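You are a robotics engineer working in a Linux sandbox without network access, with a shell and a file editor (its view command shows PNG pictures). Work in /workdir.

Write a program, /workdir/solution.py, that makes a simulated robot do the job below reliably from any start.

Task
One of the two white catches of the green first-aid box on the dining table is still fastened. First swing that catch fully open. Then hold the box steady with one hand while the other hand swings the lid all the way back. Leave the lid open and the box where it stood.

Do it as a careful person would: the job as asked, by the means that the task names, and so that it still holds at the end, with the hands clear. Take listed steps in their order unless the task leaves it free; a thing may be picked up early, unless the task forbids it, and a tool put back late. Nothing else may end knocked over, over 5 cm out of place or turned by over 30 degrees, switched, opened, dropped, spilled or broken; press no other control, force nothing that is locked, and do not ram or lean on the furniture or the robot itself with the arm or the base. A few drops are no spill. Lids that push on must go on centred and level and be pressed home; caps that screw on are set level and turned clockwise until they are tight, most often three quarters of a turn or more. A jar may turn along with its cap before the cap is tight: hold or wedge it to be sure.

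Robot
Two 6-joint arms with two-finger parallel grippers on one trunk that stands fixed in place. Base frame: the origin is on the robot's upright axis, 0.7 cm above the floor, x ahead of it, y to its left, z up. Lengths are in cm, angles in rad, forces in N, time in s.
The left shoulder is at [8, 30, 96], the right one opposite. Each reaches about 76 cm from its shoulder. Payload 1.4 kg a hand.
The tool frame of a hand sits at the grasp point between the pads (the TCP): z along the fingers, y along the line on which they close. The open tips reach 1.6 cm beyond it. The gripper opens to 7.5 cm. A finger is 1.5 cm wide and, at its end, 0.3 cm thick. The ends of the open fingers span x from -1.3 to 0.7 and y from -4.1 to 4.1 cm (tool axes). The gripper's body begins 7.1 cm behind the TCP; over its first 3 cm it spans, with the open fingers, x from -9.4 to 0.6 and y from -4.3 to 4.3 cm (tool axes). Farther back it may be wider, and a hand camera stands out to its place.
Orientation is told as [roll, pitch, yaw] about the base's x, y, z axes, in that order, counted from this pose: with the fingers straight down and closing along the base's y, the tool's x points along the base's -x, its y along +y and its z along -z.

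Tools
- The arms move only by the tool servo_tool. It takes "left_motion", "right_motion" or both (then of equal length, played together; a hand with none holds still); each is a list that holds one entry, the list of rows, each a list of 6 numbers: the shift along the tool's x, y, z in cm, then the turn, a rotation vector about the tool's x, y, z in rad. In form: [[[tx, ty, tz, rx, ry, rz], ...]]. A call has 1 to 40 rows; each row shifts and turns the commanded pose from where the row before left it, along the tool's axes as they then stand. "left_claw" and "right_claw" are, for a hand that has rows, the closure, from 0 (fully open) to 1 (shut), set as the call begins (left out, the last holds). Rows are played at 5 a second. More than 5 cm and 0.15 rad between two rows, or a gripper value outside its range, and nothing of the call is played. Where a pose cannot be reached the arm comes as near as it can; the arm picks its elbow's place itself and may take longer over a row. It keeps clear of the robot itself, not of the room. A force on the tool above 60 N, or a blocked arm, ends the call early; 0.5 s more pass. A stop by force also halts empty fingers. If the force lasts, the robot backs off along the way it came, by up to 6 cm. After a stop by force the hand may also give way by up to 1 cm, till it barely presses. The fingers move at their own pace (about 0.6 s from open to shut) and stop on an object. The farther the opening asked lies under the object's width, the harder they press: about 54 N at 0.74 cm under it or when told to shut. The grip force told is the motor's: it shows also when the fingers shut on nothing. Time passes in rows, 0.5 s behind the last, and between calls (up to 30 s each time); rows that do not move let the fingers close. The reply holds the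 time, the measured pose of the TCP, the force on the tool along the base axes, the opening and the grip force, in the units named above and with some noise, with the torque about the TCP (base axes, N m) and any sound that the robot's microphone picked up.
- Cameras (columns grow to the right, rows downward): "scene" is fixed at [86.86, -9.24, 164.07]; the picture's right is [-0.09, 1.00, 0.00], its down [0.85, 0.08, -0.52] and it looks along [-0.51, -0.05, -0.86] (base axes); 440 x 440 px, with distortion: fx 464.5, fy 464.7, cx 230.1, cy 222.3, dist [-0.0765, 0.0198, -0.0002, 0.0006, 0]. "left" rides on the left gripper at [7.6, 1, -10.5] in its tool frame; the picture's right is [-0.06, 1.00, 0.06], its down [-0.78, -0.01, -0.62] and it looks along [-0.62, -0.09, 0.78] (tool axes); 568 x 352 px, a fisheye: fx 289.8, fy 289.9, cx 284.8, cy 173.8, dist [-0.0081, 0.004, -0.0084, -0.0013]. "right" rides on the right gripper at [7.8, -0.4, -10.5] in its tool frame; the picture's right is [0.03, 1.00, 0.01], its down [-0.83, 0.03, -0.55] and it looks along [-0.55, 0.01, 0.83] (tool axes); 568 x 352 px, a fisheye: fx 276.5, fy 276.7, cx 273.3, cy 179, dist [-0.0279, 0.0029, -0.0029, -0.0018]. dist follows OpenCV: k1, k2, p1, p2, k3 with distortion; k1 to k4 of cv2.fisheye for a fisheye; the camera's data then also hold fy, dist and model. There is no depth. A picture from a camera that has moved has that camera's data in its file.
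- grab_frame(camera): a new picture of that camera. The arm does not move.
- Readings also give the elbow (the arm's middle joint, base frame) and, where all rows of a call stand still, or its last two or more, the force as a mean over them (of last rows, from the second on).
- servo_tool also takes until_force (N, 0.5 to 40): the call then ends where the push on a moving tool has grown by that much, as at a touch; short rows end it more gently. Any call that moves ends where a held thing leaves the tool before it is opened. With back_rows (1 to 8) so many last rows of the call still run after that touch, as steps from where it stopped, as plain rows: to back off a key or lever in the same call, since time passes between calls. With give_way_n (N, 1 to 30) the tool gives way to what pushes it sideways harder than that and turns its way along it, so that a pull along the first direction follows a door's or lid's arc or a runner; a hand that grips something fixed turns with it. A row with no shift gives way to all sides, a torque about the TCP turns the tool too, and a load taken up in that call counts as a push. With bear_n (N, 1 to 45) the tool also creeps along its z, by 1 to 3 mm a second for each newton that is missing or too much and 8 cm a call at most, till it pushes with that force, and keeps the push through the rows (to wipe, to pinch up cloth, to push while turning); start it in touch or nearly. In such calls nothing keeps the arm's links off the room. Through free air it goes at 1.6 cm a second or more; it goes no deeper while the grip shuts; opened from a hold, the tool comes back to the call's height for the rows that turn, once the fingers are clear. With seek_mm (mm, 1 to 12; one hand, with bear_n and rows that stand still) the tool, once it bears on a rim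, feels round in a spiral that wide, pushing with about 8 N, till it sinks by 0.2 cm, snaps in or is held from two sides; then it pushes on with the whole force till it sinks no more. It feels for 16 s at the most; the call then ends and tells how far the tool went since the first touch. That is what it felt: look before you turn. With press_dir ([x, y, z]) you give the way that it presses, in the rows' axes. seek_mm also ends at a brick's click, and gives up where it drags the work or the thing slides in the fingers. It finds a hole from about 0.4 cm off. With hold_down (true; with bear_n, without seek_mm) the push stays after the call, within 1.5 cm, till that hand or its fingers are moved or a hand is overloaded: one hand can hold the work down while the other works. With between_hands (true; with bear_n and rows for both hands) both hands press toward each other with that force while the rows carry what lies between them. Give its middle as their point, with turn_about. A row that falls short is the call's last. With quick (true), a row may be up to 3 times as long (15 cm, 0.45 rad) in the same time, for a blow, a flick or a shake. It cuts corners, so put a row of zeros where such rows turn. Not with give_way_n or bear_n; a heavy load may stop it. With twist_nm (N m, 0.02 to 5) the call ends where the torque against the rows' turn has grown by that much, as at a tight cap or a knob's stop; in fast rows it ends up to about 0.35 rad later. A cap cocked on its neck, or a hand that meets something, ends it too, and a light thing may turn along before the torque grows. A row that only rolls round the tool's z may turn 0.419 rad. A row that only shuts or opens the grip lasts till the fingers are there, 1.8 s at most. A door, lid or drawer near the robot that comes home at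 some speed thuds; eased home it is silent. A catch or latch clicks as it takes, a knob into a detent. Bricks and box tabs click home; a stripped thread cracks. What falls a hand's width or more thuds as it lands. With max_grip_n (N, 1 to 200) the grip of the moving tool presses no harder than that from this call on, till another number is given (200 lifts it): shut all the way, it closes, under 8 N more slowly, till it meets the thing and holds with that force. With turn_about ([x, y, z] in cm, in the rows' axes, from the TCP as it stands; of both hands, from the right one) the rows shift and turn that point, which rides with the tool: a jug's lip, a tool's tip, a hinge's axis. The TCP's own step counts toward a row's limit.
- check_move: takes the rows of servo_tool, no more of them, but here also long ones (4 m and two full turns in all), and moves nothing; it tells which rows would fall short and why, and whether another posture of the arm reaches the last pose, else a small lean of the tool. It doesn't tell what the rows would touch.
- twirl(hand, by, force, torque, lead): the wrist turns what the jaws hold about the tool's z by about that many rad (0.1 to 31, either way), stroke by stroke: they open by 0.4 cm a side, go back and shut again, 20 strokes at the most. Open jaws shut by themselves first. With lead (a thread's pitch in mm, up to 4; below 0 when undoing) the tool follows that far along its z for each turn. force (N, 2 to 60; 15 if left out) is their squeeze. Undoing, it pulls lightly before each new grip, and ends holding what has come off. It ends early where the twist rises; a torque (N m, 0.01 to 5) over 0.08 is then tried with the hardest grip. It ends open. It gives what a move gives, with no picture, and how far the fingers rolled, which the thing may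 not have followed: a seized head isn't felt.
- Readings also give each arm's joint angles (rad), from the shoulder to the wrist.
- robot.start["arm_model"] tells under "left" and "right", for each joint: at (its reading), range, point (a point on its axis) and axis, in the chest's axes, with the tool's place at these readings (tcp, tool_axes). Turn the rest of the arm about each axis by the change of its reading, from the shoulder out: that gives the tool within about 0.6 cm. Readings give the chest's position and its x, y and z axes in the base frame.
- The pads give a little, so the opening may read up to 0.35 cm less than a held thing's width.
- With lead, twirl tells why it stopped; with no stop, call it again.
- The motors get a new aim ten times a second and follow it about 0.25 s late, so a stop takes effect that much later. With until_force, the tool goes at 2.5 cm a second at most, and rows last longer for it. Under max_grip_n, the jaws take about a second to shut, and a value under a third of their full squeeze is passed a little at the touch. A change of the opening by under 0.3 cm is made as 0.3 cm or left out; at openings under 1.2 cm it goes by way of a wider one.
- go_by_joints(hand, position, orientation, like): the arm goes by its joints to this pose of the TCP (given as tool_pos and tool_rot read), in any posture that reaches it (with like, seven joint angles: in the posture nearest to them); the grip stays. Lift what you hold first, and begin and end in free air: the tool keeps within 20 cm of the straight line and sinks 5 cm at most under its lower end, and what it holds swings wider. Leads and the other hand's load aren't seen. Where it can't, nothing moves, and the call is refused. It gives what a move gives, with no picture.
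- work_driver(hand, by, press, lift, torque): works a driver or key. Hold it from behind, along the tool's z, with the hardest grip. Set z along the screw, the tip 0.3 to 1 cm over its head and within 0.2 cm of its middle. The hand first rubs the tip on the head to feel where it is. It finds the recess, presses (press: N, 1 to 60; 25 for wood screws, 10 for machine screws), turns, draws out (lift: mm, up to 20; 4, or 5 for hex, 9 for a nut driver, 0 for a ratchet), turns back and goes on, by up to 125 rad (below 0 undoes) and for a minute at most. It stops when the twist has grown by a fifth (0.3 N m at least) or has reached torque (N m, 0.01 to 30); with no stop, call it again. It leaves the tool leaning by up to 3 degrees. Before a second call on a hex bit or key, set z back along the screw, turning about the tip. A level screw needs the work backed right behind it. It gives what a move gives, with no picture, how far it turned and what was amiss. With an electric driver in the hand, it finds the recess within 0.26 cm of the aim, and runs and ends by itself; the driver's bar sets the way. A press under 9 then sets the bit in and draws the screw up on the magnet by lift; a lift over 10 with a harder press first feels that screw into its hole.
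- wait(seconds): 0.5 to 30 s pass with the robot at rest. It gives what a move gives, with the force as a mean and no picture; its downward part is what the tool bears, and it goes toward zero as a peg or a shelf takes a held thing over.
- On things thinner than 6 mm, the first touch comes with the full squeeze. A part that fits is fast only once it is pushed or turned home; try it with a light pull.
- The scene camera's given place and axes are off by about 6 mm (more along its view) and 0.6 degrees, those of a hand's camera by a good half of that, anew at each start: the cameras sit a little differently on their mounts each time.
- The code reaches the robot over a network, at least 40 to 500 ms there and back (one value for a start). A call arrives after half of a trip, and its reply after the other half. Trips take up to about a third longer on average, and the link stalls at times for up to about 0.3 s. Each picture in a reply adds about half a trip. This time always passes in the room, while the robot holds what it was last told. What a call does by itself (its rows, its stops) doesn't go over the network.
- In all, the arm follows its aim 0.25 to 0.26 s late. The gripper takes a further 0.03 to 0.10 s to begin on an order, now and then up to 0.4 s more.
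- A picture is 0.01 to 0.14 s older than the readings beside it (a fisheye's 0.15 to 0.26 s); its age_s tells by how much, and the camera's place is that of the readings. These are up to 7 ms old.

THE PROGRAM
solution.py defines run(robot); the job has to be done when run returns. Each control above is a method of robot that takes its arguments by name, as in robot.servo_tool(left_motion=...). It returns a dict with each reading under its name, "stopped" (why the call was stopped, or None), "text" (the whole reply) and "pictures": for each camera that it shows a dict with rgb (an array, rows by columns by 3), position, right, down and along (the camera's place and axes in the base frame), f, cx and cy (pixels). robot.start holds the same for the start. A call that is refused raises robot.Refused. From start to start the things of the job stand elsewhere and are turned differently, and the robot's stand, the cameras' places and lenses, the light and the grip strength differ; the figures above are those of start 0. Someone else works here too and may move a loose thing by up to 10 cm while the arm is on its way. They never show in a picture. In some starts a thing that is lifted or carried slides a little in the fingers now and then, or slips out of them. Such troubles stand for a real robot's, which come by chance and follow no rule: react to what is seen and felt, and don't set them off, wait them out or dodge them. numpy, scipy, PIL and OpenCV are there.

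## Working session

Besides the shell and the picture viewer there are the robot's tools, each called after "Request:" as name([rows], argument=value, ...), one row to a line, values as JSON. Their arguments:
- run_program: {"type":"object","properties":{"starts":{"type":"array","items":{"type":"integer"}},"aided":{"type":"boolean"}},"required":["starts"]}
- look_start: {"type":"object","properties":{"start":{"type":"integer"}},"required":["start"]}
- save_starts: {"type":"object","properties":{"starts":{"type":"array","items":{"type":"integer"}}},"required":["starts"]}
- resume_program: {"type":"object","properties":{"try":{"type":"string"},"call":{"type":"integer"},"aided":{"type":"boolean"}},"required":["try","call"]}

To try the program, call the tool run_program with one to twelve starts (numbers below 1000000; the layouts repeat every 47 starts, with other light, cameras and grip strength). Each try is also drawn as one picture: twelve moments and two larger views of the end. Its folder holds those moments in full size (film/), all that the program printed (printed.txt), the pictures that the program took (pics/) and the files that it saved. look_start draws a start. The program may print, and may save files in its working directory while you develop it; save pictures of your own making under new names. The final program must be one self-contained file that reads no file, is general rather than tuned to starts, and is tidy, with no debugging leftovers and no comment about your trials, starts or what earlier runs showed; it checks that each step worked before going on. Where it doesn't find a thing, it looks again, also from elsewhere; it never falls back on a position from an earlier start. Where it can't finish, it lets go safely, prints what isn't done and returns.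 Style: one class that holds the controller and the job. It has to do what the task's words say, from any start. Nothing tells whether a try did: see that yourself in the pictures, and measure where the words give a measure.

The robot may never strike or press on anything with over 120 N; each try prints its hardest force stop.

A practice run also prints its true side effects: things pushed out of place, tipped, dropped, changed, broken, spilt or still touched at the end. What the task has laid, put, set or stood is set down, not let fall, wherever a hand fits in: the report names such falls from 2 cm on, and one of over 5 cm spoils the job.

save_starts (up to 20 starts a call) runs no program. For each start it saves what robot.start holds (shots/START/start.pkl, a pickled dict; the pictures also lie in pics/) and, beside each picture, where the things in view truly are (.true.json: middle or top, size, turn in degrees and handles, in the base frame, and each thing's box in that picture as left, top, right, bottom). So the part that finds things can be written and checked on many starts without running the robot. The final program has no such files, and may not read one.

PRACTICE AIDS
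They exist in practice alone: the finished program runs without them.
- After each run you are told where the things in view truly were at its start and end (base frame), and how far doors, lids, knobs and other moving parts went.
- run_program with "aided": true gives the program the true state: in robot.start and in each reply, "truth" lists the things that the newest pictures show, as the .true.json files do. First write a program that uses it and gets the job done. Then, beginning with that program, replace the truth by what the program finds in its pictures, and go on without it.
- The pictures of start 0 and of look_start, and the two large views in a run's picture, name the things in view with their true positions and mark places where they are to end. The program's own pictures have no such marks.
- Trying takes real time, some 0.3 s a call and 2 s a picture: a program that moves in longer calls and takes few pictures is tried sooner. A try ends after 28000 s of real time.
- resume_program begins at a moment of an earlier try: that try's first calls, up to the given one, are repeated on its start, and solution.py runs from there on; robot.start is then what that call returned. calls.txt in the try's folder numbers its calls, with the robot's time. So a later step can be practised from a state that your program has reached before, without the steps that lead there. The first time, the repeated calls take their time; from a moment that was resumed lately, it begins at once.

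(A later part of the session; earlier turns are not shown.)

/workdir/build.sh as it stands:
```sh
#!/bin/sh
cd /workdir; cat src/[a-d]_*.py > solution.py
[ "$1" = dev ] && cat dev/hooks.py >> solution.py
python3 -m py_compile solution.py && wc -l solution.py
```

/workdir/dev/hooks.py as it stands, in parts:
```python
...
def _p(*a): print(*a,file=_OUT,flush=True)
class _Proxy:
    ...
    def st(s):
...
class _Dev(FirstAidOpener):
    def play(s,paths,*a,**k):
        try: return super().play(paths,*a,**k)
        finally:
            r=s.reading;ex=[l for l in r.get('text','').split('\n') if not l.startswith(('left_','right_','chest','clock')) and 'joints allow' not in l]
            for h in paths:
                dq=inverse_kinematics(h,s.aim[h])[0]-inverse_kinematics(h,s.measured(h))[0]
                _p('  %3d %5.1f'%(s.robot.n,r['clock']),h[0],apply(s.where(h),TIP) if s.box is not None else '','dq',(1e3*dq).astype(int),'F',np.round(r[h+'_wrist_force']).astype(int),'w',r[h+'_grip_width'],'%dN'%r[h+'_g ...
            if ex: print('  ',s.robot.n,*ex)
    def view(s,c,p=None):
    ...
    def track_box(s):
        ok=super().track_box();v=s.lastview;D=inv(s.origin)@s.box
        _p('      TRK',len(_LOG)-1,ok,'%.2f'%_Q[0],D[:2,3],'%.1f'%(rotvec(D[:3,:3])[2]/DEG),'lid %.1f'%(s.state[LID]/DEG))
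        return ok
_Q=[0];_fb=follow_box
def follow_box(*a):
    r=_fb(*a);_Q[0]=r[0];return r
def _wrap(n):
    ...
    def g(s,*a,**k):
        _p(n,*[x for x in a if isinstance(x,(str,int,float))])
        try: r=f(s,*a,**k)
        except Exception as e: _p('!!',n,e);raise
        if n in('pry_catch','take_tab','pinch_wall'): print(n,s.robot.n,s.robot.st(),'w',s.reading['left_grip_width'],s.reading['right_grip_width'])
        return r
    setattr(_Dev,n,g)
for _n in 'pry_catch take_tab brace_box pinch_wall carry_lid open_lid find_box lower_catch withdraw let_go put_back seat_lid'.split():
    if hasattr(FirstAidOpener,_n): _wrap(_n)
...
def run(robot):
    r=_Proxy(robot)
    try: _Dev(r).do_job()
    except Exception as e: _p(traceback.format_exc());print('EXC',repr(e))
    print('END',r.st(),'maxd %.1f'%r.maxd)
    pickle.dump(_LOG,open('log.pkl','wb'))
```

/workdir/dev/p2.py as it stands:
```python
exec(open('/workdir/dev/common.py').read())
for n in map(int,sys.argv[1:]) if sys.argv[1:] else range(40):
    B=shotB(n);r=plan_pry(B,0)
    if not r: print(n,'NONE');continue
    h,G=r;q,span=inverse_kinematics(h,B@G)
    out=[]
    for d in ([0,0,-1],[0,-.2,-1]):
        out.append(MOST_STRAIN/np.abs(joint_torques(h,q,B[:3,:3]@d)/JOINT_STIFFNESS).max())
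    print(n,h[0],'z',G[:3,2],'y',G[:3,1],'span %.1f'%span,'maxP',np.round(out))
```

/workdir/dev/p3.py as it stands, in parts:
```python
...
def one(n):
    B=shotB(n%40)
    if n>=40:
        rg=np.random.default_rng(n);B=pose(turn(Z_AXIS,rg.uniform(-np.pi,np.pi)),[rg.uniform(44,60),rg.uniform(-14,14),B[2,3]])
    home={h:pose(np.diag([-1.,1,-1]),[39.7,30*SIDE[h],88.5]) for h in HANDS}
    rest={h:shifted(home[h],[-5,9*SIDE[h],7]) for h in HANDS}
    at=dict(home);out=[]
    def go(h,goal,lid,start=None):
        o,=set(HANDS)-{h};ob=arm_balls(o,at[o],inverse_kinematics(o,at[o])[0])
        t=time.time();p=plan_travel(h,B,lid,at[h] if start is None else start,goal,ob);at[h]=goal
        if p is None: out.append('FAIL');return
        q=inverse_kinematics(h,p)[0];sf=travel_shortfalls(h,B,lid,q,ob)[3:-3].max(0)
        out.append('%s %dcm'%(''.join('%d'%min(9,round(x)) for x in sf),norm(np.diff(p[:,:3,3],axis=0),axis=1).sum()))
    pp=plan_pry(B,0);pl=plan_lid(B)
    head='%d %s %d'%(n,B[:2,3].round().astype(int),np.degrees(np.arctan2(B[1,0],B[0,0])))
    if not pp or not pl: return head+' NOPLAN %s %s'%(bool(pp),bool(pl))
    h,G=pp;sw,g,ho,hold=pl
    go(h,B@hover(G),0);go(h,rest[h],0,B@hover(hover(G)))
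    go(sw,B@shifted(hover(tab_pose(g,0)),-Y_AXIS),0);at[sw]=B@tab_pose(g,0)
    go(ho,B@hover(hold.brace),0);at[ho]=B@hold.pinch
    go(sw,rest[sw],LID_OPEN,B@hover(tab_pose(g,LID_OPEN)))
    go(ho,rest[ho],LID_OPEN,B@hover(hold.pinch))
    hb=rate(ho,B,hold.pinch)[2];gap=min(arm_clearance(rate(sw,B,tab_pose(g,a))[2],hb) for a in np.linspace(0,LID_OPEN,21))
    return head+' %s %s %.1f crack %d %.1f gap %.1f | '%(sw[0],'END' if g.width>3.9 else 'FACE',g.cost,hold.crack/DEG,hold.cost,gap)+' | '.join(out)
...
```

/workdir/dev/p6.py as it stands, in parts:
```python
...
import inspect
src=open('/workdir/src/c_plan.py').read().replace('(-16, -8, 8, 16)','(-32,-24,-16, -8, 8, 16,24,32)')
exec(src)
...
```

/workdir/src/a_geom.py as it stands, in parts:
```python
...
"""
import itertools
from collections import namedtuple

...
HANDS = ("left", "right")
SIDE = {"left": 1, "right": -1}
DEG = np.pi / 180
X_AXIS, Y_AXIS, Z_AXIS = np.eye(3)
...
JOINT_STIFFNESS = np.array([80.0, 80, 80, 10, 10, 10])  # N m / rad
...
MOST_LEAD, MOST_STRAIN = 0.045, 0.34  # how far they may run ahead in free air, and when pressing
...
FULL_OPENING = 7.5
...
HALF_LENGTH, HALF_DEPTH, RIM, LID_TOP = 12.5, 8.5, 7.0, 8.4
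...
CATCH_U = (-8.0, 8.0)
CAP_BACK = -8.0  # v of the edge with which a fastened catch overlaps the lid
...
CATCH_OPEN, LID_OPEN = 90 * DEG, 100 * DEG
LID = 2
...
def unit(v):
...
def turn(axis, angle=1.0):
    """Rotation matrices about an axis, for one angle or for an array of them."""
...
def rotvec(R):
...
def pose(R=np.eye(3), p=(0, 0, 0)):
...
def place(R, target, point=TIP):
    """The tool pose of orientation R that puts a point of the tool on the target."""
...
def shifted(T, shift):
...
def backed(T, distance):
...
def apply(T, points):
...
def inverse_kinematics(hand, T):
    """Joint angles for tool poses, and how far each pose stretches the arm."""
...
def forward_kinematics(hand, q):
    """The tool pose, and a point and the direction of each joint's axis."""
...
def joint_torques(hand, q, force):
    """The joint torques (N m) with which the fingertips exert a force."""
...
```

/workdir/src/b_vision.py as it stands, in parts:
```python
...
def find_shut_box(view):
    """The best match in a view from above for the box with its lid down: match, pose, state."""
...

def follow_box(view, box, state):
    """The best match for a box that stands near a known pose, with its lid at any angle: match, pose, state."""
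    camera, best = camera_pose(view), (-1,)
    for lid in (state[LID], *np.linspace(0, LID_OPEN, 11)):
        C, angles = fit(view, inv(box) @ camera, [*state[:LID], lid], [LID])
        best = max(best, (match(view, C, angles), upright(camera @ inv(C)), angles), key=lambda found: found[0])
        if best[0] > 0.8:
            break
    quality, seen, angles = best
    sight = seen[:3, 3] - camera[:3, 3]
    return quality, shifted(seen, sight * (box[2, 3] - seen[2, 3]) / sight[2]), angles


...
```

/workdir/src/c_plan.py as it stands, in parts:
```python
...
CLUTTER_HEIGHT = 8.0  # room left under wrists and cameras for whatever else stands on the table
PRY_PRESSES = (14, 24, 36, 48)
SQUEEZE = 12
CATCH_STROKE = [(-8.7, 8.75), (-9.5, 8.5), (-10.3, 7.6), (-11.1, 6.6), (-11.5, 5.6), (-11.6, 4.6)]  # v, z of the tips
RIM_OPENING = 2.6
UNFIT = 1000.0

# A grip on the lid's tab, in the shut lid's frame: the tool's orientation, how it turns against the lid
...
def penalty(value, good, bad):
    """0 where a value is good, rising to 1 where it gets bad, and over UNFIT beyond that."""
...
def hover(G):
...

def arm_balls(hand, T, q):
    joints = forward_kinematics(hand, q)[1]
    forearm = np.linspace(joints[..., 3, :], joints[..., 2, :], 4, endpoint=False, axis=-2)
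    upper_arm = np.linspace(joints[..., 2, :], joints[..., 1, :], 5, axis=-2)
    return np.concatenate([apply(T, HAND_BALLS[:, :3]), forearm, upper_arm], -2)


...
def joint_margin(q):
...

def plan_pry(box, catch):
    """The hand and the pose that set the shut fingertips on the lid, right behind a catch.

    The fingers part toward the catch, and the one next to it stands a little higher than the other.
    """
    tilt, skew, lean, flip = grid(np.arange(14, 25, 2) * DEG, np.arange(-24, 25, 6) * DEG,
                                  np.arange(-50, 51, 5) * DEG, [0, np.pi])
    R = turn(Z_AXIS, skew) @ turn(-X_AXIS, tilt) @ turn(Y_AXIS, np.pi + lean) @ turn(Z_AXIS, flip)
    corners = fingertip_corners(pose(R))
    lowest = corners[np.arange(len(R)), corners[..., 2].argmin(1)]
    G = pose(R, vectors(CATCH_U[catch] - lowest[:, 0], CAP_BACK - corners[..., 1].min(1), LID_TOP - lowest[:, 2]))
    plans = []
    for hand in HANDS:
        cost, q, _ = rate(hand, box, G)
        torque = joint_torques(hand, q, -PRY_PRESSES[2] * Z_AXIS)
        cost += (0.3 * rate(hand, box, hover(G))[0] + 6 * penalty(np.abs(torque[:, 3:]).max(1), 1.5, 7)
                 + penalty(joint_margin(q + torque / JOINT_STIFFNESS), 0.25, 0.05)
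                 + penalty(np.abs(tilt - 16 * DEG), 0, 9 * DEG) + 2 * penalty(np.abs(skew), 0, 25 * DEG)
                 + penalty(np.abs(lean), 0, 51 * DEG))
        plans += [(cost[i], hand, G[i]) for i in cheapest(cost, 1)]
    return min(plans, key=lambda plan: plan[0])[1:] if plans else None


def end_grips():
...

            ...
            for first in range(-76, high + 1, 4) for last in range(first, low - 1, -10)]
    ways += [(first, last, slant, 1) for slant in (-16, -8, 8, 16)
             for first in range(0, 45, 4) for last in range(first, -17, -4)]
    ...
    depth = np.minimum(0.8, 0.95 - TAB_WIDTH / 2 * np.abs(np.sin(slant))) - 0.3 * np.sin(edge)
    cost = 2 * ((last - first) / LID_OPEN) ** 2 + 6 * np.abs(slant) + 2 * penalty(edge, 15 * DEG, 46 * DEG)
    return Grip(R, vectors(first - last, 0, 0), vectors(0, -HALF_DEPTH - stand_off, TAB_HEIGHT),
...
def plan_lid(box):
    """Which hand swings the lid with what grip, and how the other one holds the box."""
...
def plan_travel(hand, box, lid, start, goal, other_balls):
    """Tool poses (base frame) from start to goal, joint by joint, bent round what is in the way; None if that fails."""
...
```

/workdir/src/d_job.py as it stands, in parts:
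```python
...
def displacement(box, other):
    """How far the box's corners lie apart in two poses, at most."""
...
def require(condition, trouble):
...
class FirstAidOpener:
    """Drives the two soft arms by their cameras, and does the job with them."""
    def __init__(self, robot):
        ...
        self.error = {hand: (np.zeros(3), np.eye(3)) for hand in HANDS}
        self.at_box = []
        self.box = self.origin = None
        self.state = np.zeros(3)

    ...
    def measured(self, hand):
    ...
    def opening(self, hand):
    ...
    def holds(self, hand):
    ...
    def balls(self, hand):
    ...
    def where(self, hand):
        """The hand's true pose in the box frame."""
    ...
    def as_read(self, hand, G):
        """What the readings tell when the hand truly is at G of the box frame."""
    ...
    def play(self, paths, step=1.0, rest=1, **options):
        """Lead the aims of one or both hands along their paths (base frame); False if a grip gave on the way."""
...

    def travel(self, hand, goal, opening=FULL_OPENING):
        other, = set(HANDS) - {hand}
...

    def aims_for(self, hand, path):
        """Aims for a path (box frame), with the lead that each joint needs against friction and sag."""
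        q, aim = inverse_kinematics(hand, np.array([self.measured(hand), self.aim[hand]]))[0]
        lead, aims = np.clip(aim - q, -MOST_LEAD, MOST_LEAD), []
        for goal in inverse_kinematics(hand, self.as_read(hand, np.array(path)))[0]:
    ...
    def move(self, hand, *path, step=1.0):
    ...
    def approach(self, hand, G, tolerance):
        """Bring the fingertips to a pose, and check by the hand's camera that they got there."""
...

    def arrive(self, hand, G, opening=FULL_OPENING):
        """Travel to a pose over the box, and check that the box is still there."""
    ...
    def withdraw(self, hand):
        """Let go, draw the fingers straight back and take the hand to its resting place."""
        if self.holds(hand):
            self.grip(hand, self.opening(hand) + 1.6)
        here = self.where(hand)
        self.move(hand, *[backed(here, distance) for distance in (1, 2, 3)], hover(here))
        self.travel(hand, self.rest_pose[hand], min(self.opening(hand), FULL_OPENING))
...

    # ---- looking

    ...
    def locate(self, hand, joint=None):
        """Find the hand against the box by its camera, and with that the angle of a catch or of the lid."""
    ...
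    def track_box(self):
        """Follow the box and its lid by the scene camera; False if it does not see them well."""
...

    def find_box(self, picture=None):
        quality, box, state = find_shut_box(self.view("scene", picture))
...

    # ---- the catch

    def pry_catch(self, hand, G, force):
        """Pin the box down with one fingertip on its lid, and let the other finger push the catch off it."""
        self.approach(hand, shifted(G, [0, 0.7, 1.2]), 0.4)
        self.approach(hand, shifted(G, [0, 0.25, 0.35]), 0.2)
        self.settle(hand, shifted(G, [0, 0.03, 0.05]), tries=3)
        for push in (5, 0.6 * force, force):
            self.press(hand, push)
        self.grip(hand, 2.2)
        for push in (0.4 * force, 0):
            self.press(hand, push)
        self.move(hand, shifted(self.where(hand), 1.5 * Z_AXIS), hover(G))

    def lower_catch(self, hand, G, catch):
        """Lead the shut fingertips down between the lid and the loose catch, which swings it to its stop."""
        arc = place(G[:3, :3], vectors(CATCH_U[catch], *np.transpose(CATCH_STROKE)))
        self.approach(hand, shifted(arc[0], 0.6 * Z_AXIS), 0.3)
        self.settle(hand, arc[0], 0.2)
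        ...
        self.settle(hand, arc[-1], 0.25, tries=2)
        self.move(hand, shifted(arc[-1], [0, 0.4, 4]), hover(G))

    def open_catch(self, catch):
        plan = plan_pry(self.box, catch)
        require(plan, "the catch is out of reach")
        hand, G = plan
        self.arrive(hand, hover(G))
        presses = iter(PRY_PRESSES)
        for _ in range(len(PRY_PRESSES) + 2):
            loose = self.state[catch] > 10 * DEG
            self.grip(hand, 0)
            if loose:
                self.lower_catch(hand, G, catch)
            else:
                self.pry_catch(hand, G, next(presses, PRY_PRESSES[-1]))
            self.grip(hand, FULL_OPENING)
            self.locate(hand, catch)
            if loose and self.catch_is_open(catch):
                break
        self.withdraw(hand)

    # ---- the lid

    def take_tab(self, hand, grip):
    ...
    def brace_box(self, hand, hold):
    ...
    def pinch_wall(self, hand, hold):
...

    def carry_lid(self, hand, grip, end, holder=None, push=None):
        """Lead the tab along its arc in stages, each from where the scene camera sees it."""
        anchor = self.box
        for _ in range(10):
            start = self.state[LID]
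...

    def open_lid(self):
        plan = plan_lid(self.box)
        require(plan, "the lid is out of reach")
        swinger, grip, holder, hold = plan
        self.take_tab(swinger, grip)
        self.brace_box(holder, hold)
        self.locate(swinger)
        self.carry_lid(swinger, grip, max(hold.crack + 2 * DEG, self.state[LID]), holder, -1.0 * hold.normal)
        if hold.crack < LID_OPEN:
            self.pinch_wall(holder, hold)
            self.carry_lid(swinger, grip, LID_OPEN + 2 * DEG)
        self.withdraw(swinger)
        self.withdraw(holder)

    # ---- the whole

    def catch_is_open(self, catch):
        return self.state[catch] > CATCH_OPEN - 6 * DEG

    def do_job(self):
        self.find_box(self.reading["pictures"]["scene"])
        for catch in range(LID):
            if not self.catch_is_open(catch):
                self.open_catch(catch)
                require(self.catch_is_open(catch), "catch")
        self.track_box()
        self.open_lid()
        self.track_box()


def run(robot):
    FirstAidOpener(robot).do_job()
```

```bash
cd /workdir && python3 - <<'EOF'
import re
def sub(path,a,b):
    s=open(path).read();assert s.count(a)==1,(path,a,s.count(a));open(path,'w').write(s.replace(a,b))
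def between(path,a,b,new):
    s=open(path).read();i=s.index(a);j=s.index(b,i) if b else len(s);open(path,'w').write(s[:i]+new+s[j:])
P='src/c_plan.py'
sub(P,'PRY_PRESSES = (14, 24, 36, 48)\n','PRY_FORCES = -np.array([(0, 1, 15), (0, 4, 24), (0, 7, 36), (0, 11, 45)])\n')
sub(P,'UNFIT = 1000.0\n','HANDY_PLACE = np.array([48.0, 0, 83])\nUNFIT = 1000.0\n')
between(P,'def plan_pry','    tilt, skew, lean, flip','''def plan_press(box, u, v):
    """The hand and the pose that set the shut fingertips on the lid, right behind a place on it.

    The fingers part toward the box's front, and the front one stands a little higher than the other.
    """
''')
sub(P,'CATCH_U[catch] - lowest[:, 0], CAP_BACK - corners','u - lowest[:, 0], v - corners')
sub(P,'-PRY_PRESSES[2] * Z_AXIS','box[:3, :3] @ PRY_FORCES[2]')
sub(P,'(-16, -8, 8, 16)','(-24, -16, -8, 8, 16, 24)')
sub(P,'6 * np.abs(slant) + 2 * penalty(edge','(4 * np.abs(slant) + 4 * penalty(np.abs(slant), 8 * DEG, 25 * DEG)) + 2 * penalty(edge')
sub(P,'def arm_balls','''def lookout(hand):
    """A tool pose from which the hand's camera overlooks the table in front of the robot."""
    return pose(turn(Z_AXIS, -0.6 * SIDE[hand]) @ turn(Y_AXIS, np.pi), [36, 10 * SIDE[hand], 106])


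def arm_balls''')
V='src/b_vision.py'
sub(V,'def follow_box(view, box, state):','def follow_box(view, box, state, reach=12):')
sub(V,'[*state[:LID], lid], [LID])','[*state[:LID], lid], [LID], reach)')
J='src/d_job.py'
sub(J,'''        self.at_box = []
''','''        self.at_box = []
        self.tab_grips = {}
''')
between(J,'    def travel(','    def aims_for','''    def lead(self, hand):
        """The arm's joint angles, and how far their aims are ahead of them."""
        q, aim = inverse_kinematics(hand, np.array([self.measured(hand), self.aim[hand]]))[0]
        return q, aim - q

    def travel(self, hand, goal, opening=FULL_OPENING):
        other, = set(HANDS) - {hand}
        if np.abs(self.lead(hand)[1]).max() > MOST_LEAD:
            self.aim[hand] = self.measured(hand)
        box = pose(p=HANDY_PLACE - LID_TOP * Z_AXIS) if self.box is None else self.box
        path = plan_travel(hand, box, self.state[LID], self.aim[hand], goal, self.balls(other))
        require(path is not None, f"there is no free way for the {hand} arm")
        self.play({hand: path}, step=3, rest=3, max_grip_n=200, **{f"{hand}_claw": 1 - opening / FULL_OPENING})

''')
sub(J,'''        q, aim = inverse_kinematics(hand, np.array([self.measured(hand), self.aim[hand]]))[0]
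        lead, aims = np.clip(aim - q, -MOST_LEAD, MOST_LEAD), []''','''        q, lead = self.lead(hand)
        lead, aims = np.clip(lead, -MOST_LEAD, MOST_LEAD), []''')
between(J,'    def arrive(','    # ---- looking','''    def arrive(self, hand, G, opening=FULL_OPENING, joint=None):
        """Travel to a pose over the box, and check that the box is still there."""
        self.at_box.append(hand)
        self.travel(hand, self.as_read(hand, G), opening)
        expected = self.box
        self.track_box()
        if displacement(self.box, expected) > 2:
            self.box = expected
            raise RuntimeError("the box has been moved")
        self.locate(hand, joint)

    def press(self, hand, force, shift=(0, 0, 0)):
        """Aim beyond the hand's place, shifted or not, so that the joints' springs exert a force (box frame)."""
        q = inverse_kinematics(hand, shifted(self.measured(hand), shift))[0]
        strain = joint_torques(hand, q, self.box[:3, :3] @ force) / JOINT_STIFFNESS
        goal = q + strain / max(1, np.abs(strain).max() / MOST_STRAIN)
        steps = np.linspace(inverse_kinematics(hand, self.aim[hand])[0], goal, 5)[1:]
        self.play({hand: forward_kinematics(hand, steps)[0]}, step=1.5)

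    def withdraw(self, hand):
        """Let go, draw the fingers straight back and take the hand to its resting place."""
        self.tab_grips.pop(hand, None)
        if self.holds(hand):
            self.grip(hand, self.opening(hand) + 1.6)
        here = self.where(hand)
        self.move(hand, *[backed(here, distance) for distance in (1, 2, 3)], hover(here))
        self.travel(hand, self.rest_pose[hand], min(self.opening(hand), FULL_OPENING))
        self.at_box = [other for other in self.at_box if other != hand]

    def let_go(self):
        """Take the hands away after a trouble; a lid that is still held is laid down first."""
        for hand in self.at_box[::-1]:
            with contextlib.suppress(*self.troubles):
                if hand in self.tab_grips and self.holds(hand) and self.state[LID] < 90 * DEG:
                    self.carry_lid(hand, 0)
            with contextlib.suppress(*self.troubles):
                self.withdraw(hand)

''')
between(J,'    def find_box(','    # ---- the catch','''    def views(self):
        """Views of the table, one after the other: as things stand, with the arms aside, from each hand."""
        yield self.view("scene")
        for hand in HANDS:
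            self.travel(hand, self.rest_pose[hand])
        yield self.view("scene")
        for hand in HANDS:
            self.travel(hand, lookout(hand))
            view = self.view(hand)
            self.travel(hand, self.rest_pose[hand])
            yield view

    def find_box(self):
        """The box's pose and state, from the first view that shows them well."""
        for view in self.views():
            best = (0,) if self.box is None else follow_box(view, self.box, self.state)
            if best[0] < 0.85:
                farther = (0,) if self.box is None else follow_box(view, self.box, self.state, 45)
                best = max(best, farther, find_shut_box(view), key=lambda found: found[0])
            if best[0] > 0.7:
                return best[1:]
        raise RuntimeError("the first-aid box is not to be seen")

    def survey(self):
        """See how the box stands. Where someone has put the shut box elsewhere, that is its place from now on."""
        box, state = self.find_box()
        if self.box is None:
            self.origin = box
            self.state[:LID] = state[:LID] if state[:LID].min() == 0 else 0
        elif displacement(box, self.box) > 2:
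            self.error = {hand: (np.zeros(3), np.eye(3)) for hand in HANDS}
            if state[LID] < 10 * DEG:
                self.origin = box
        self.box, self.state[LID] = box, np.clip(state[LID], 0, LID_OPEN)

    # ---- sliding the box

    def draw_nearer(self):
        """Slide the shut box, under the fingertips, into easier reach."""
        plan, origin = plan_press(self.box, 0, 0), self.origin
        require(plan and self.state[LID] < 10 * DEG and displacement(self.box, origin) < 5, "the box is out of reach")
        hand, G = plan
        self.arrive(hand, hover(G))
        self.grip(hand, 0)
        self.approach(hand, shifted(G, 0.4 * Z_AXIS), 0.5)
        way = unit((HANDY_PLACE - self.box[:3, 3]) * [1, 1, 0])
        for push, distance in ((5, 0), (7, 0), (7, 2.5), (7, 2.5), (0, 0)):
            self.press(hand, -push * Z_AXIS, distance * way)
        self.withdraw(hand)
        self.survey()
        self.origin = origin

    def put_back(self):
        """Slide the open box, between both hands, back to where it stood."""
        for _ in range(4):
            if displacement(self.box, self.origin) < 1.2 or not all(map(self.holds, HANDS)):
                return
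            change, share = inv(self.box) @ self.origin, np.linspace(0.1, 1, 15)
            way = pose(turn(rotvec(change[:3, :3]), share), np.outer(share, change[:3, 3]))
            self.play({hand: self.aims_for(hand, way @ self.where(hand)) for hand in HANDS}, step=2)
            self.box = self.origin
            self.track_box()

''')
sub(J,'''        for push in (5, 0.6 * force, force):
            self.press(hand, push)
        self.grip(hand, 2.2)
        for push in (0.4 * force, 0):''','''        for push in (-5 * Z_AXIS, 0.6 * force, force):
            self.press(hand, push)
        self.grip(hand, 2.2)
        for push in (0.4 * force * Z_AXIS, 0 * force):''')
between(J,'    def open_catch(','    # ---- the lid','''    def open_catch(self, catch):
        """Pry a catch loose and swing it down; False if the arm lacks the reach or the strength for it here."""
        plan = plan_press(self.box, CATCH_U[catch], CAP_BACK)
        if not plan:
            return False
        hand, G = plan
        self.arrive(hand, hover(G), joint=catch)
        for force in PRY_FORCES:
            if not self.catch_is_loose(catch):
                self.pry_catch(hand, G, catch, force)
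        for stroke in range(3):
            if self.catch_is_loose(catch) and not (stroke and self.catch_is_open(catch)):
                self.lower_catch(hand, G, catch)
        self.withdraw(hand)
        return self.catch_is_open(catch)

''')
sub(J,'def pry_catch(self, hand, G, force):','def pry_catch(self, hand, G, catch, force):')
sub(J,'''        self.approach(hand, shifted(G, [0, 0.7, 1.2]), 0.4)''','''        self.grip(hand, 0)
        self.approach(hand, shifted(G, [0, 0.7, 1.2]), 0.4)''')
sub(J,'''1.5 * Z_AXIS), hover(G))
''','''1.5 * Z_AXIS), hover(G))
        self.grip(hand, FULL_OPENING)
        self.locate(hand, catch)
''')
sub(J,'''        self.approach(hand, shifted(arc[0], 0.6''','''        self.grip(hand, 0)
        self.approach(hand, shifted(arc[0], 0.6''')
sub(J,'''[0, 0.4, 4]), hover(G))
''','''[0, 0.4, 4]), hover(G))
        self.grip(hand, FULL_OPENING)
        self.locate(hand, catch)
''')
sub(J,'''            if self.holds(hand):
                return
            self.move(hand, shifted(self.where(hand), -1.8''','''            if self.holds(hand):
                self.tab_grips[hand] = grip
                return
            self.move(hand, shifted(self.where(hand), -1.8''')
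sub(J,'def carry_lid(self, hand, grip, end,','def carry_lid(self, hand, end,')
sub(J,'        anchor = self.box\n','        grip, anchor = self.tab_grips[hand], self.box\n')
between(J,'    def open_lid(',None,'''    def open_lid(self):
        """Swing the lid back while the other hand holds the box; False if the arms lack the reach for it here."""
        plan = plan_lid(self.box)
        if not plan:
            return False
        swinger, grip, holder, hold = plan
        self.take_tab(swinger, grip)
        self.brace_box(holder, hold)
        self.locate(swinger)
        self.carry_lid(swinger, max(hold.crack + 2 * DEG, self.state[LID]), holder, -1.0 * hold.normal)
        if hold.crack < LID_OPEN:
            self.pinch_wall(holder, hold)
            self.carry_lid(swinger, LID_OPEN + 2 * DEG)
        self.put_back()
        self.withdraw(swinger)
        self.withdraw(holder)
        return True

    # ---- the whole

    def catch_is_loose(self, catch):
        return self.state[catch] > 10 * DEG

    def catch_is_open(self, catch):
        return self.state[catch] > CATCH_OPEN - 6 * DEG

    def lid_is_open(self):
        return self.state[LID] > LID_OPEN - 4 * DEG

    def take_step(self):
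        """Look at the box and do what comes next; False if nothing is left to do."""
        self.survey()
        if self.lid_is_open():
            return False
        catch = self.state[:LID].argmin()
        if not (self.open_lid() if self.catch_is_open(catch) else self.open_catch(catch)):
            self.draw_nearer()
        return True

    def do_job(self):
        for _ in range(9):
            try:
                if not self.take_step():
                    break
            except self.troubles as trouble:
                print(f"Letting go to look again: {trouble}.")
                self.let_go()
        checks = {"the catch is not fully open": all(map(self.catch_is_open, range(LID))),
                  "the lid is not all the way back": self.lid_is_open(),
                  "the box is not where it stood": self.box is None or displacement(self.box, self.origin) < 3,
                  "a hand is not clear of the box": not self.at_box}
        undone = [fault for fault, fine in checks.items() if not fine]
        print("Not done: " + "; ".join(undone) + "." if undone else "Done: the catch and the lid are open.")


def run(robot):
    FirstAidOpener(robot).do_job()
''')
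sub('src/a_geom.py','import itertools\n','import contextlib\nimport itertools\n')
H='dev/hooks.py'
s=open(H).read().replace('plan_pry','plan_press').replace("'clock'))","'clock','stops so far'))").replace('find_box lower_catch','survey draw_nearer lower_catch').replace('def follow_box(*a):','def follow_box(*a):')
s=s.replace("        if n in('pry_catch',","        if n=='survey': D=inv(s.origin)@s.box;_p('   SURVEY',D[:2,3],'%.1f'%(rotvec(D[:3,:3])[2]/DEG),(s.state/DEG).round(1),s.robot.st())\n        if 0 and n in('pry_catch',")
s=s.replace("        _p(n,*[x for","        _C[n]=_C.get(n,0)+1\n        _p(n,*[x for").replace("_Q=[0];","_C={};_Q=[0];")
s=s.replace("'maxd %.1f'%r.maxd)","'maxd %.1f'%r.maxd,{k:v for k,v in _C.items() if k in('pry_catch','lower_catch','take_tab','draw_nearer') and (v>1 or k[0]=='d')})")
s=s.replace("        return ok\n","        if not ok: print('trk-',end=' ')\n        return ok\n").replace("if ex: print('  ',s.robot.n,*ex)","if ex and ex!=['heard: click'] and ex!=['','heard: click']: print('  ',s.robot.n,*[e[:150] for e in ex])")
open(H,'w').write(s)
for f in ('dev/p2.py','dev/p3.py'):
    s=open(f).read().replace('plan_pry(B,0)','plan_press(B,-8,CAP_BACK)');open(f,'w').write(s)
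EOF
./build.sh dev; python3 dev/p2.py 18 26 38 13 17 8; cat > /tmp/t.py <<'EOF'
exec(open('/workdir/dev/common.py').read())
for h in HANDS: q,s=inverse_kinematics(h,lookout(h));print(q,s,joint_margin(q),lookout(h)[:3,:3]@[-.6,0,.8])
EOF
python3 /tmp/t.py
```

```text
1237 solution.py
18 r z [-0.71 -0.26 -0.66] y [ 0.   -0.93  0.37] span 50.5 maxP [20. 24.]
26 r z [-0.57 -0.41 -0.71] y [ 0.19 -0.91  0.37] span 48.5 maxP [25. 35.]
38 r z [-0.61 -0.33 -0.72] y [ 0.1  -0.93  0.34] span 48.3 maxP [23. 30.]
13 l z [-0.72 -0.1  -0.69] y [-0.1  -0.96  0.24] span 48.3 maxP [29. 24.]
17 r z [-0.72 -0.1  -0.69] y [-0.1  -0.96  0.24] span 48.3 maxP [31. 25.]
8 r z [ 0.61 -0.3  -0.73] y [ 0.1   0.95 -0.31] span 47.1 maxP [25. 36.]
[ 0.59  0.75  0.44  1.95  1.57 -0.01] 51.35685305305422 -0.4140058187040927 [ 0.5  -0.34 -0.8 ]
[ 0.59  0.75  0.44  1.95  1.57 -0.01] 51.35685305305422 -0.4140058187040927 [ 0.5   0.34 -0.8 ]
```

```bash
cd /workdir && cat > /tmp/t.py <<'EOF'
exec(open('/workdir/dev/common.py').read())
L=[]
for pitch in np.arange(-.3,.8,.1):
 for r in range(20,60,2):
  for z in range(92,120,2):
    T=pose(turn(Z_AXIS,-.6)@turn(Y_AXIS,np.pi-pitch),[6+r*np.cos(.6),30-r*np.sin(.6),z]);q,s=inverse_kinematics('left',T)
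    if s>49 or joint_margin(q)<.15: continue
    c=apply(T,[7.7,0,-10.5]);d=np.array([52,0,84])-c;a=np.arccos(unit(d)@(T[:3,:3]@[-.58,0,.81]))/DEG
    if a<12: L.append((norm(d),a,pitch,T[:3,3],s,joint_margin(q)))
for l in sorted(L,key=lambda l:-l[0])[:6]: print(l)
EOF
python3 /tmp/t.py
```

```text
(np.float64(56.353324904604975), np.float64(9.720379637037986), np.float64(0.5), array([ 22.51,  18.71, 110.  ]), np.float64(38.61554402166954), np.float64(0.15353409405979423))
(np.float64(55.25943418814189), np.float64(8.31362342204934), np.float64(0.5), array([ 22.51,  18.71, 108.  ]), np.float64(36.692424442365294), np.float64(0.22498712182205294))
(np.float64(54.70752199035875), np.float64(10.737667293038424), np.float64(0.5), array([ 24.16,  17.58, 110.  ]), np.float64(39.19826696917338), np.float64(0.18483737555292423))
(np.float64(54.29079361640113), np.float64(5.146602985223607), np.float64(0.4000000000000001), array([ 22.51,  18.71, 106.  ]), np.float64(36.156249685527484), np.float64(0.2134150427027406))
(np.float64(54.21727497563114), np.float64(6.999660175573539), np.float64(0.5), array([ 22.51,  18.71, 106.  ]), np.float64(34.777978417784354), np.float64(0.29508456708970177))
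(np.float64(54.04519227213622), np.float64(10.464016809710216), np.float64(0.6000000000000001), array([ 22.51,  18.71, 106.  ]), np.float64(33.314568592944894), np.float64(0.37733999358393766))
```

```bash
cd /workdir && python3 - <<'EOF'
def sub(path,a,b):
    s=open(path).read();assert s.count(a)==1,(path,a,s.count(a));open(path,'w').write(s.replace(a,b))
sub('src/c_plan.py','turn(Y_AXIS, np.pi), [36, 10 * SIDE[hand], 106])','turn(Y_AXIS, np.pi - 0.4), [30, 14 * SIDE[hand], 104])')
sub('src/d_job.py','''        self.withdraw(hand)
        return self.catch_is_open(catch)''','''        self.withdraw(hand)
        return self.catch_is_loose(catch)''')
open('dev/ed.py','w').write('''def sub(path,a,b):
    s=open(path).read();assert s.count(a)==1,(path,a,s.count(a));open(path,'w').write(s.replace(a,b))
def between(path,a,b,new):
    s=open(path).read();i=s.index(a);j=s.index(b,i) if b else len(s);open(path,'w').write(s[:i]+new+s[j:])
A,V,P,J,H=['/workdir/'+f for f in ('src/a_geom.py','src/b_vision.py','src/c_plan.py','src/d_job.py','dev/hooks.py')]
''')
EOF
./build.sh dev
```

```text
1237 solution.py
```

Request:
run_program(starts=[18,15,13,28], aided=true)

```text
start 18: the program ran to its end; ended at 445 s after 257 calls; force stops 0; side effects: none; picture: runs/022_start18/film.png
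truly, at the start (base frame, cm): first-aid box left catch middle [67.5, 1.8, 82.3], turned to 0.0 degrees (shut 0.0, open 90.0); first-aid box middle [57.9, -5.3, 78.4], turned 168.0 degrees; first-aid box lid middle [57.9, -5.2, 82.6], turned to -0.0 degrees (shut 0.0, open 100.0); first-aid box right catch middle [52.4, 7.8, 79.5], turned to 90.0 degrees (shut 0.0, open 90.0); plaster pack middle [51.4, -7.0, 76.5], turned 171.0 degrees; right charger bay spring contact middle [50.9, 62.9, 84.1], slid to -0.0 (shut 0.0, open 0.3); battery charger middle [50.6, 66.5, 83.4], turned -50.0 degrees; rechargeable battery middle [39.8, 73.3, 83.0], turned -50.0 degrees
truly, at the end (base frame, cm): first-aid box left catch middle [68.1, 5.4, 82.3], turned to 0.0 degrees (shut 0.0, open 90.0); first-aid box middle [59.5, -2.9, 78.4], turned 176.0 degrees; first-aid box lid middle [59.5, -2.9, 82.6], turned to -0.0 degrees (shut 0.0, open 100.0); battery charger middle [50.6, 66.5, 83.4], turned -50.0 degrees; first-aid box right catch middle [52.4, 9.3, 79.5], turned to 90.0 degrees (shut 0.0, open 90.0); rechargeable battery middle [39.8, 73.3, 83.0], turned -50.0 degrees; rechargeable battery middle [38.5, 74.8, 83.0], turned -50.0 degrees; rechargeable battery middle [37.3, 76.4, 83.0], turned -50.0 degrees; battery tray middle [36.7, 77.0, 82.6], turned -50.0 degrees; rechargeable battery middle [36.0, 77.9, 83.0], turned -50.0 degrees; rechargeable battery middle [34.7, 79.5, 83.0], turned -50.0 degrees; rechargeable battery middle [33.4, 81.0, 83.0], turned -50.0 degrees
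truly, parts that move: first-aid box left catch turns from 0 (shut) to 90 (open) degrees: 0 at the start, 0 to 0.1 on the way, 0 at the end; first-aid box lid turns from 0 (shut) to 100 (open) degrees: -0 at the start, -0 to -0 on the way, -0 at the end; first-aid box right catch turns from 0 (shut) to 90 (open) degrees: 90 at the start, 90 to 90 on the way, 90 at the end; right charger bay spring contact slides from 0 (shut) to 3 (open) mm: -0 at the start, -0 to -0 on the way, -0 at the end; corn flake dispenser knob turns from 0 (shut) to 360 (open) degrees: -0 at the start, -0 to -0 on the way, -0 at the end
   64 stopped in row 3 (right hand): the arm was blocked (hand on something outside); the commanded pose is now the measured one
Letting go to look again: stopped in row 3 (right hand): the arm was blocked (hand on something outside); the commanded pose is now the measured one.
Letting go to look again: the box has been moved.
Letting go to look again: the left camera does not see the box where it should be.
Letting go to look again: the left camera does not see the box where it should be.
Letting go to look again: the left camera does not see the box where it should be.
Letting go to look again: the left camera does not see the box where it should be.
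Letting go to look again: the left camera does not see the box where it should be.
Letting go to look again: the left camera does not see the box where it should be.
Letting go to look again: the left camera does not see the box where it should be.
Not done: the catch is not fully open; the lid is not all the way back.
END ang [0.0, 90.0, -0.0] box [-1.1 -2.7  0. ] 8 0 maxd 2.9 {'pry_catch': 6, 'draw_nearer': 1}

start 15: the program ran to its end; ended at 191 s after 106 calls; force stops 0; side effects: none; picture: runs/022_start15/film.png
truly, at the start (base frame, cm): first-aid box left catch middle [56.8, 17.0, 83.2], turned to 0.0 degrees (shut 0.0, open 90.0); first-aid box middle [47.0, 10.0, 79.2], turned 167.0 degrees; first-aid box lid middle [47.0, 10.1, 83.4], turned to -0.0 degrees (shut 0.0, open 100.0); first-aid box right catch middle [41.8, 23.2, 80.4], turned to 90.0 degrees (shut 0.0, open 90.0); gauze pack middle [42.1, 15.6, 76.7], turned 165.0 degrees; plaster pack middle [40.5, 8.4, 77.4], turned 170.0 degrees; apple middle [74.8, 25.2, 80.3], turned 142.0 degrees; fruit bowl middle [78.9, 26.9, 79.3], turned 82.0 degrees; apple middle [79.5, 31.2, 80.3], turned 82.0 degrees; lemon middle [82.4, 24.2, 79.9], turned -158.0 degrees
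truly, at the end (base frame, cm): first-aid box left catch middle [57.6, 20.1, 80.4], turned to 90.0 degrees (shut 0.0, open 90.0); first-aid box middle [47.5, 10.2, 79.2], turned 168.0 degrees; first-aid box lid middle [45.3, -0.3, 91.4], turned to 100.0 degrees (shut 0.0, open 100.0); first-aid box right catch middle [42.0, 23.3, 80.4], turned to 90.0 degrees (shut 0.0, open 90.0); saline bottle flap middle [51.1, 13.7, 82.1], turned to -0.0 degrees (shut 0.0, open 130.0); saline bottle middle [51.1, 13.6, 79.0], turned 168.0 degrees; saline bottle flap middle [54.4, 13.1, 82.1], turned to -0.0 degrees (shut 0.0, open 130.0); plaster pack middle [41.0, 8.5, 77.4], turned 171.0 degrees; saline bottle middle [54.3, 12.9, 79.0], turned 168.0 degrees; saline bottle flap middle [57.6, 12.4, 82.1], turned to -0.0 degrees (shut 0.0, open 130.0); saline bottle middle [57.6, 12.2, 79.0], turned 168.0 degrees; battery charger middle [42.9, 76.1, 84.2], turned -47.0 degrees; bandage roll middle [51.0, 5.0, 78.6]; bandage roll middle [55.5, 4.1, 78.6]; rechargeable battery middle [31.7, 82.2, 83.8], turned -47.0 degrees
truly, parts that move: first-aid box left catch turns from 0 (shut) to 90 (open) degrees: 0 at the start, 0 to 90 on the way, 90 at the end; first-aid box lid turns from 0 (shut) to 100 (open) degrees: -0 at the start, -0 to 100 on the way, 100 at the end; first-aid box right catch turns from 0 (shut) to 90 (open) degrees: 90 at the start, 90 to 90 on the way, 90 at the end; saline bottle flap turns from 0 (shut) to 130 (open) degrees: -0 at the start, -0 to -0 on the way, -0 at the end; saline bottle flap turns from 0 (shut) to 130 (open) degrees: -0 at the start, -0 to -0 on the way, -0 at the end; saline bottle flap turns from 0 (shut) to 130 (open) degrees: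 -0 at the start, -0 to -0 on the way, -0 at the end; saline bottle flap turns from 0 (shut) to 130 (open) degrees: -0 at the start, -0 to -0 on the way, -0 at the end; saline bottle flap turns from 0 (shut) to 130 (open) degrees: -0 at the start, -0 to -0 on the way, -0 at the end
   90 stopped in row 15 (left hand): the held thing left the tool; the commanded pose is now the measured one
Done: the catch and the lid are open.
END ang [90.0, 90.0, 100.0] box [-0.4 -0.3  0. ] 1 0 maxd 0.7 {}

start 13: the program ran to its end; ended at 424 s after 262 calls; force stops 0; side effects: none; picture: runs/022_start13/film.png
truly, at the start (base frame, cm): first-aid box left catch middle [62.6, 7.7, 82.0], turned to 0.0 degrees (shut 0.0, open 90.0); first-aid box middle [54.9, -1.5, 78.0], turned -178.0 degrees; first-aid box lid middle [54.9, -1.4, 82.2], turned to -0.0 degrees (shut 0.0, open 100.0); first-aid box right catch middle [46.5, 9.9, 79.2], turned to 90.0 degrees (shut 0.0, open 90.0); plaster pack middle [49.0, -4.7, 76.1], turned -175.0 degrees; apple middle [74.4, 22.3, 79.1], turned 134.0 degrees; fruit bowl middle [78.7, 23.3, 78.1], turned 74.0 degrees; apple middle [79.9, 27.6, 79.1], turned 74.0 degrees; draughts piece middle [80.7, -20.6, 76.2], turned 150.0 degrees; lemon middle [81.8, 20.2, 78.7], turned -166.0 degrees; draughts piece middle [82.4, -25.6, 76.2], turned 150.0 degrees
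truly, at the end (base frame, cm): first-aid box left catch middle [63.1, 10.6, 79.2], turned to 90.0 degrees (shut 0.0, open 90.0); first-aid box middle [55.5, -1.3, 78.0], turned -178.0 degrees; first-aid box lid middle [55.8, -10.2, 90.5], turned to 87.8 degrees (shut 0.0, open 100.0); first-aid box right catch middle [47.2, 10.1, 79.2], turned to 90.0 degrees (shut 0.0, open 90.0); gauze pack middle [49.4, 2.8, 75.5], turned 180.0 degrees; plaster pack middle [49.6, -4.5, 76.1], turned -175.0 degrees; saline bottle flap middle [58.3, 3.0, 80.8], turned to -0.0 degrees (shut 0.0, open 130.0); saline bottle middle [58.3, 2.8, 77.7], turned -178.0 degrees; saline bottle flap middle [61.6, 3.1, 80.8], turned to -0.0 degrees (shut 0.0, open 130.0); bandage roll middle [60.1, -5.5, 77.4]; saline bottle middle [61.6, 2.9, 77.7], turned -178.0 degrees; saline bottle flap middle [64.9, 3.2, 80.8], turned to -0.0 degrees (shut 0.0, open 130.0); saline bottle middle [64.9, 3.0, 77.7], turned -178.0 degrees; bandage roll middle [64.7, -5.4, 77.4]; apple middle [74.4, 22.3, 79.1], turned 134.0 degrees
truly, parts that move: first-aid box left catch turns from 0 (shut) to 90 (open) degrees: 0 at the start, 0 to 90 on the way, 90 at the end; first-aid box lid turns from 0 (shut) to 100 (open) degrees: -0 at the start, -0 to 87.8 on the way, 87.8 at the end; first-aid box right catch turns from 0 (shut) to 90 (open) degrees: 90 at the start, 90 to 90 on the way, 90 at the end; saline bottle flap turns from 0 (shut) to 130 (open) degrees: -0 at the start, -0 to -0 on the way, -0 at the end; saline bottle flap turns from 0 (shut) to 130 (open) degrees: -0 at the start, -0 to -0 on the way, -0 at the end; saline bottle flap turns from 0 (shut) to 130 (open) degrees: -0 at the start,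 -0 to -0 on the way, -0 at the end; saline bottle flap turns from 0 (shut) to 130 (open) degrees: -0 at the start, -0 to -0 on the way, -0 at the end; saline bottle flap turns from 0 (shut) to 130 (open) degrees: -0 at the start, -0 to -0 on the way, -0 at the end
e arm can: row 1 (row 1: the arm would meet the other arm; short by 0.8 cm and 0.0 rad)
   237 left hand out of reach, approached as far as the arm can: row 1 (row 1: the arm would meet the other arm; short by 0.8 cm and 0.0 rad)
   238 left hand out of reach, approached as far as the arm can: row 1 (row 1: the arm would meet the other arm; short by 0.8 cm and 0.0 rad)
Letting go to look again: the left hand does not get to its place.
   243 left hand out of reach, approached as far as the arm can: row 32 (row 32: the arm would meet the other arm; short by 1.5 cm and 0.052 rad)
   246 left hand out of reach, approached as far as the arm can: row 1 (row 1: the arm would meet the other arm; short by 0.9 cm and 0.017 rad)
   247 left hand out of reach, approached as far as the arm can: row 1 (row 1: the arm would meet the other arm; short by 0.9 cm and 0.017 rad)
   248 left hand out of reach, approached as far as the arm can: row 1 (row 1: the arm would meet the other arm; short by 0.9 cm and 0.017 rad)
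   249 left hand out of reach, approached as far as the arm can: row 1 (row 1: the arm would meet the other arm; short by 0.9 cm and 0.017 rad)
   251 left hand out of reach, approached as far as the arm can: row 1 (row 1: the arm would meet the other arm; short by 0.9 cm and 0.017 rad)
   252 left hand out of reach, approached as far as the arm can: row 1 (row 1: the arm would meet the other arm; short by 0.9 cm and 0.017 rad)
   253 left hand out of reach, approached as far as the arm can: row 1 (row 1: the arm would meet the other arm; short by 0.9 cm and 0.017 rad)
   254 left hand out of reach, approached as far as the arm can: row 1 (row 1: the arm would meet the other arm; short by 0.9 cm and 0.017 rad)
   256 left hand out of reach, approached as far as the arm can: row 1 (row 1: the arm would meet the other arm; short by 0.9 cm and 0.017 rad)
   257 left hand out of reach, approached as far as the arm can: row 1 (row 1: the arm would meet the other arm; short by 0.9 cm and 0.017 rad)
   258 left hand out of reach, approached as far as the arm can: row 1 (row 1: the arm would meet the other arm; short by 0.9 cm and 0.017 rad)
   259 left hand out of reach, approached as far as the arm can: row 1 (row 1: the arm would meet the other arm; short by 0.9 cm and 0.017 rad)
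Letting go to look again: the left hand does not get to its place.
Not done: the lid is not all the way back.
END ang [90.0, 90.0, 87.8] box [-0.6 -0.2  0. ] 0 0 maxd 0.8 {'take_tab': 8}

start 28: the program ran to its end; ended at 247 s after 124 calls; force stops 0; side effects: none; picture: runs/022_start28/film.png
truly, at the start (base frame, cm): first-aid box left catch middle [57.6, -16.2, 82.3], turned to 0.0 degrees (shut 0.0, open 90.0); first-aid box middle [57.4, -4.2, 78.3], turned 43.0 degrees; first-aid box lid middle [57.4, -4.2, 82.6], turned to -0.0 degrees (shut 0.0, open 100.0); bandage roll middle [47.8, -7.2, 77.8]; bandage roll middle [51.1, -4.1, 77.8]; right charger bay spring contact middle [46.7, 65.2, 84.1], slid to -0.0 (shut 0.0, open 0.3); plaster pack middle [59.7, 2.1, 76.6], turned 46.0 degrees; battery charger middle [46.3, 68.9, 83.3], turned -49.0 degrees; first-aid box right catch middle [71.2, -7.2, 79.5], turned to 90.0 degrees (shut 0.0, open 90.0); apple middle [76.6, 12.5, 79.4], turned 149.0 degrees; apple middle [80.6, 19.0, 79.4], turned 89.0 degrees; draughts piece middle [81.2, -26.1, 76.5], turned 131.0 degrees; draughts piece middle [81.2, -20.9, 76.5], turned 131.0 degrees
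truly, at the end (base frame, cm): first-aid box left catch middle [62.2, -15.5, 79.5], turned to 90.0 degrees (shut 0.0, open 90.0); first-aid box middle [58.1, -2.0, 78.3], turned 52.0 degrees; first-aid box lid middle [49.9, 4.5, 90.7], turned to 97.6 degrees (shut 0.0, open 100.0); battery charger middle [46.3, 68.9, 83.3], turned -49.0 degrees; saline bottle flap middle [55.5, -12.0, 80.6], turned to -0.0 degrees (shut 0.0, open 130.0); saline bottle middle [55.3, -11.9, 77.8], turned 52.0 degrees; bandage roll middle [49.0, -6.3, 77.8]; saline bottle flap middle [57.5, -9.4, 80.6], turned to -0.0 degrees (shut 0.0, open 130.0); saline bottle middle [57.4, -9.3, 77.8], turned 52.0 degrees; saline bottle flap middle [59.6, -6.8, 80.6], turned to -0.0 degrees (shut 0.0, open 130.0); bandage roll middle [51.8, -2.8, 77.8]; saline bottle middle [59.4, -6.7, 77.8], turned 52.0 degrees
truly, parts that move: first-aid box left catch turns from 0 (shut) to 90 (open) degrees: 0 at the start, 0 to 90 on the way, 90 at the end; first-aid box lid turns from 0 (shut) to 100 (open) degrees: -0 at the start, -0 to 97.6 on the way, 97.6 at the end; right charger bay spring contact slides from 0 (shut) to 3 (open) mm: -0 at the start, -0 to -0 on the way, -0 at the end; first-aid box right catch turns from 0 (shut) to 90 (open) degrees: 90 at the start, 90 to 90 on the way, 90 at the end; saline bottle flap turns from 0 (shut) to 130 (open) degrees: -0 at the start, -0 to -0 on the way, -0 at the end; saline bottle flap turns from 0 (shut) to 130 (open) degrees: -0 at the start, -0 to -0 on the way, -0 at the end; saline bottle flap turns from 0 (shut) to 130 (open) degrees: -0 at the start, -0 to -0 on the way, -0 at the end; saline bottle flap turns from 0 (shut) to 130 (open)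 degrees: -0 at the start, -0 to -0 on the way, -0 at the end
Letting go to look again: the right hand does not get to its place.
   102 stopped in row 26 (right hand): the held thing left the tool; the commanded pose is now the measured one
Letting go to look again: the lid does not follow the hand.
Not done: the box is not where it stood.
END ang [90.0, 90.0, 97.6] box [2.  1.1 0. ] 9 0 maxd 2.3 {'take_tab': 2}
```

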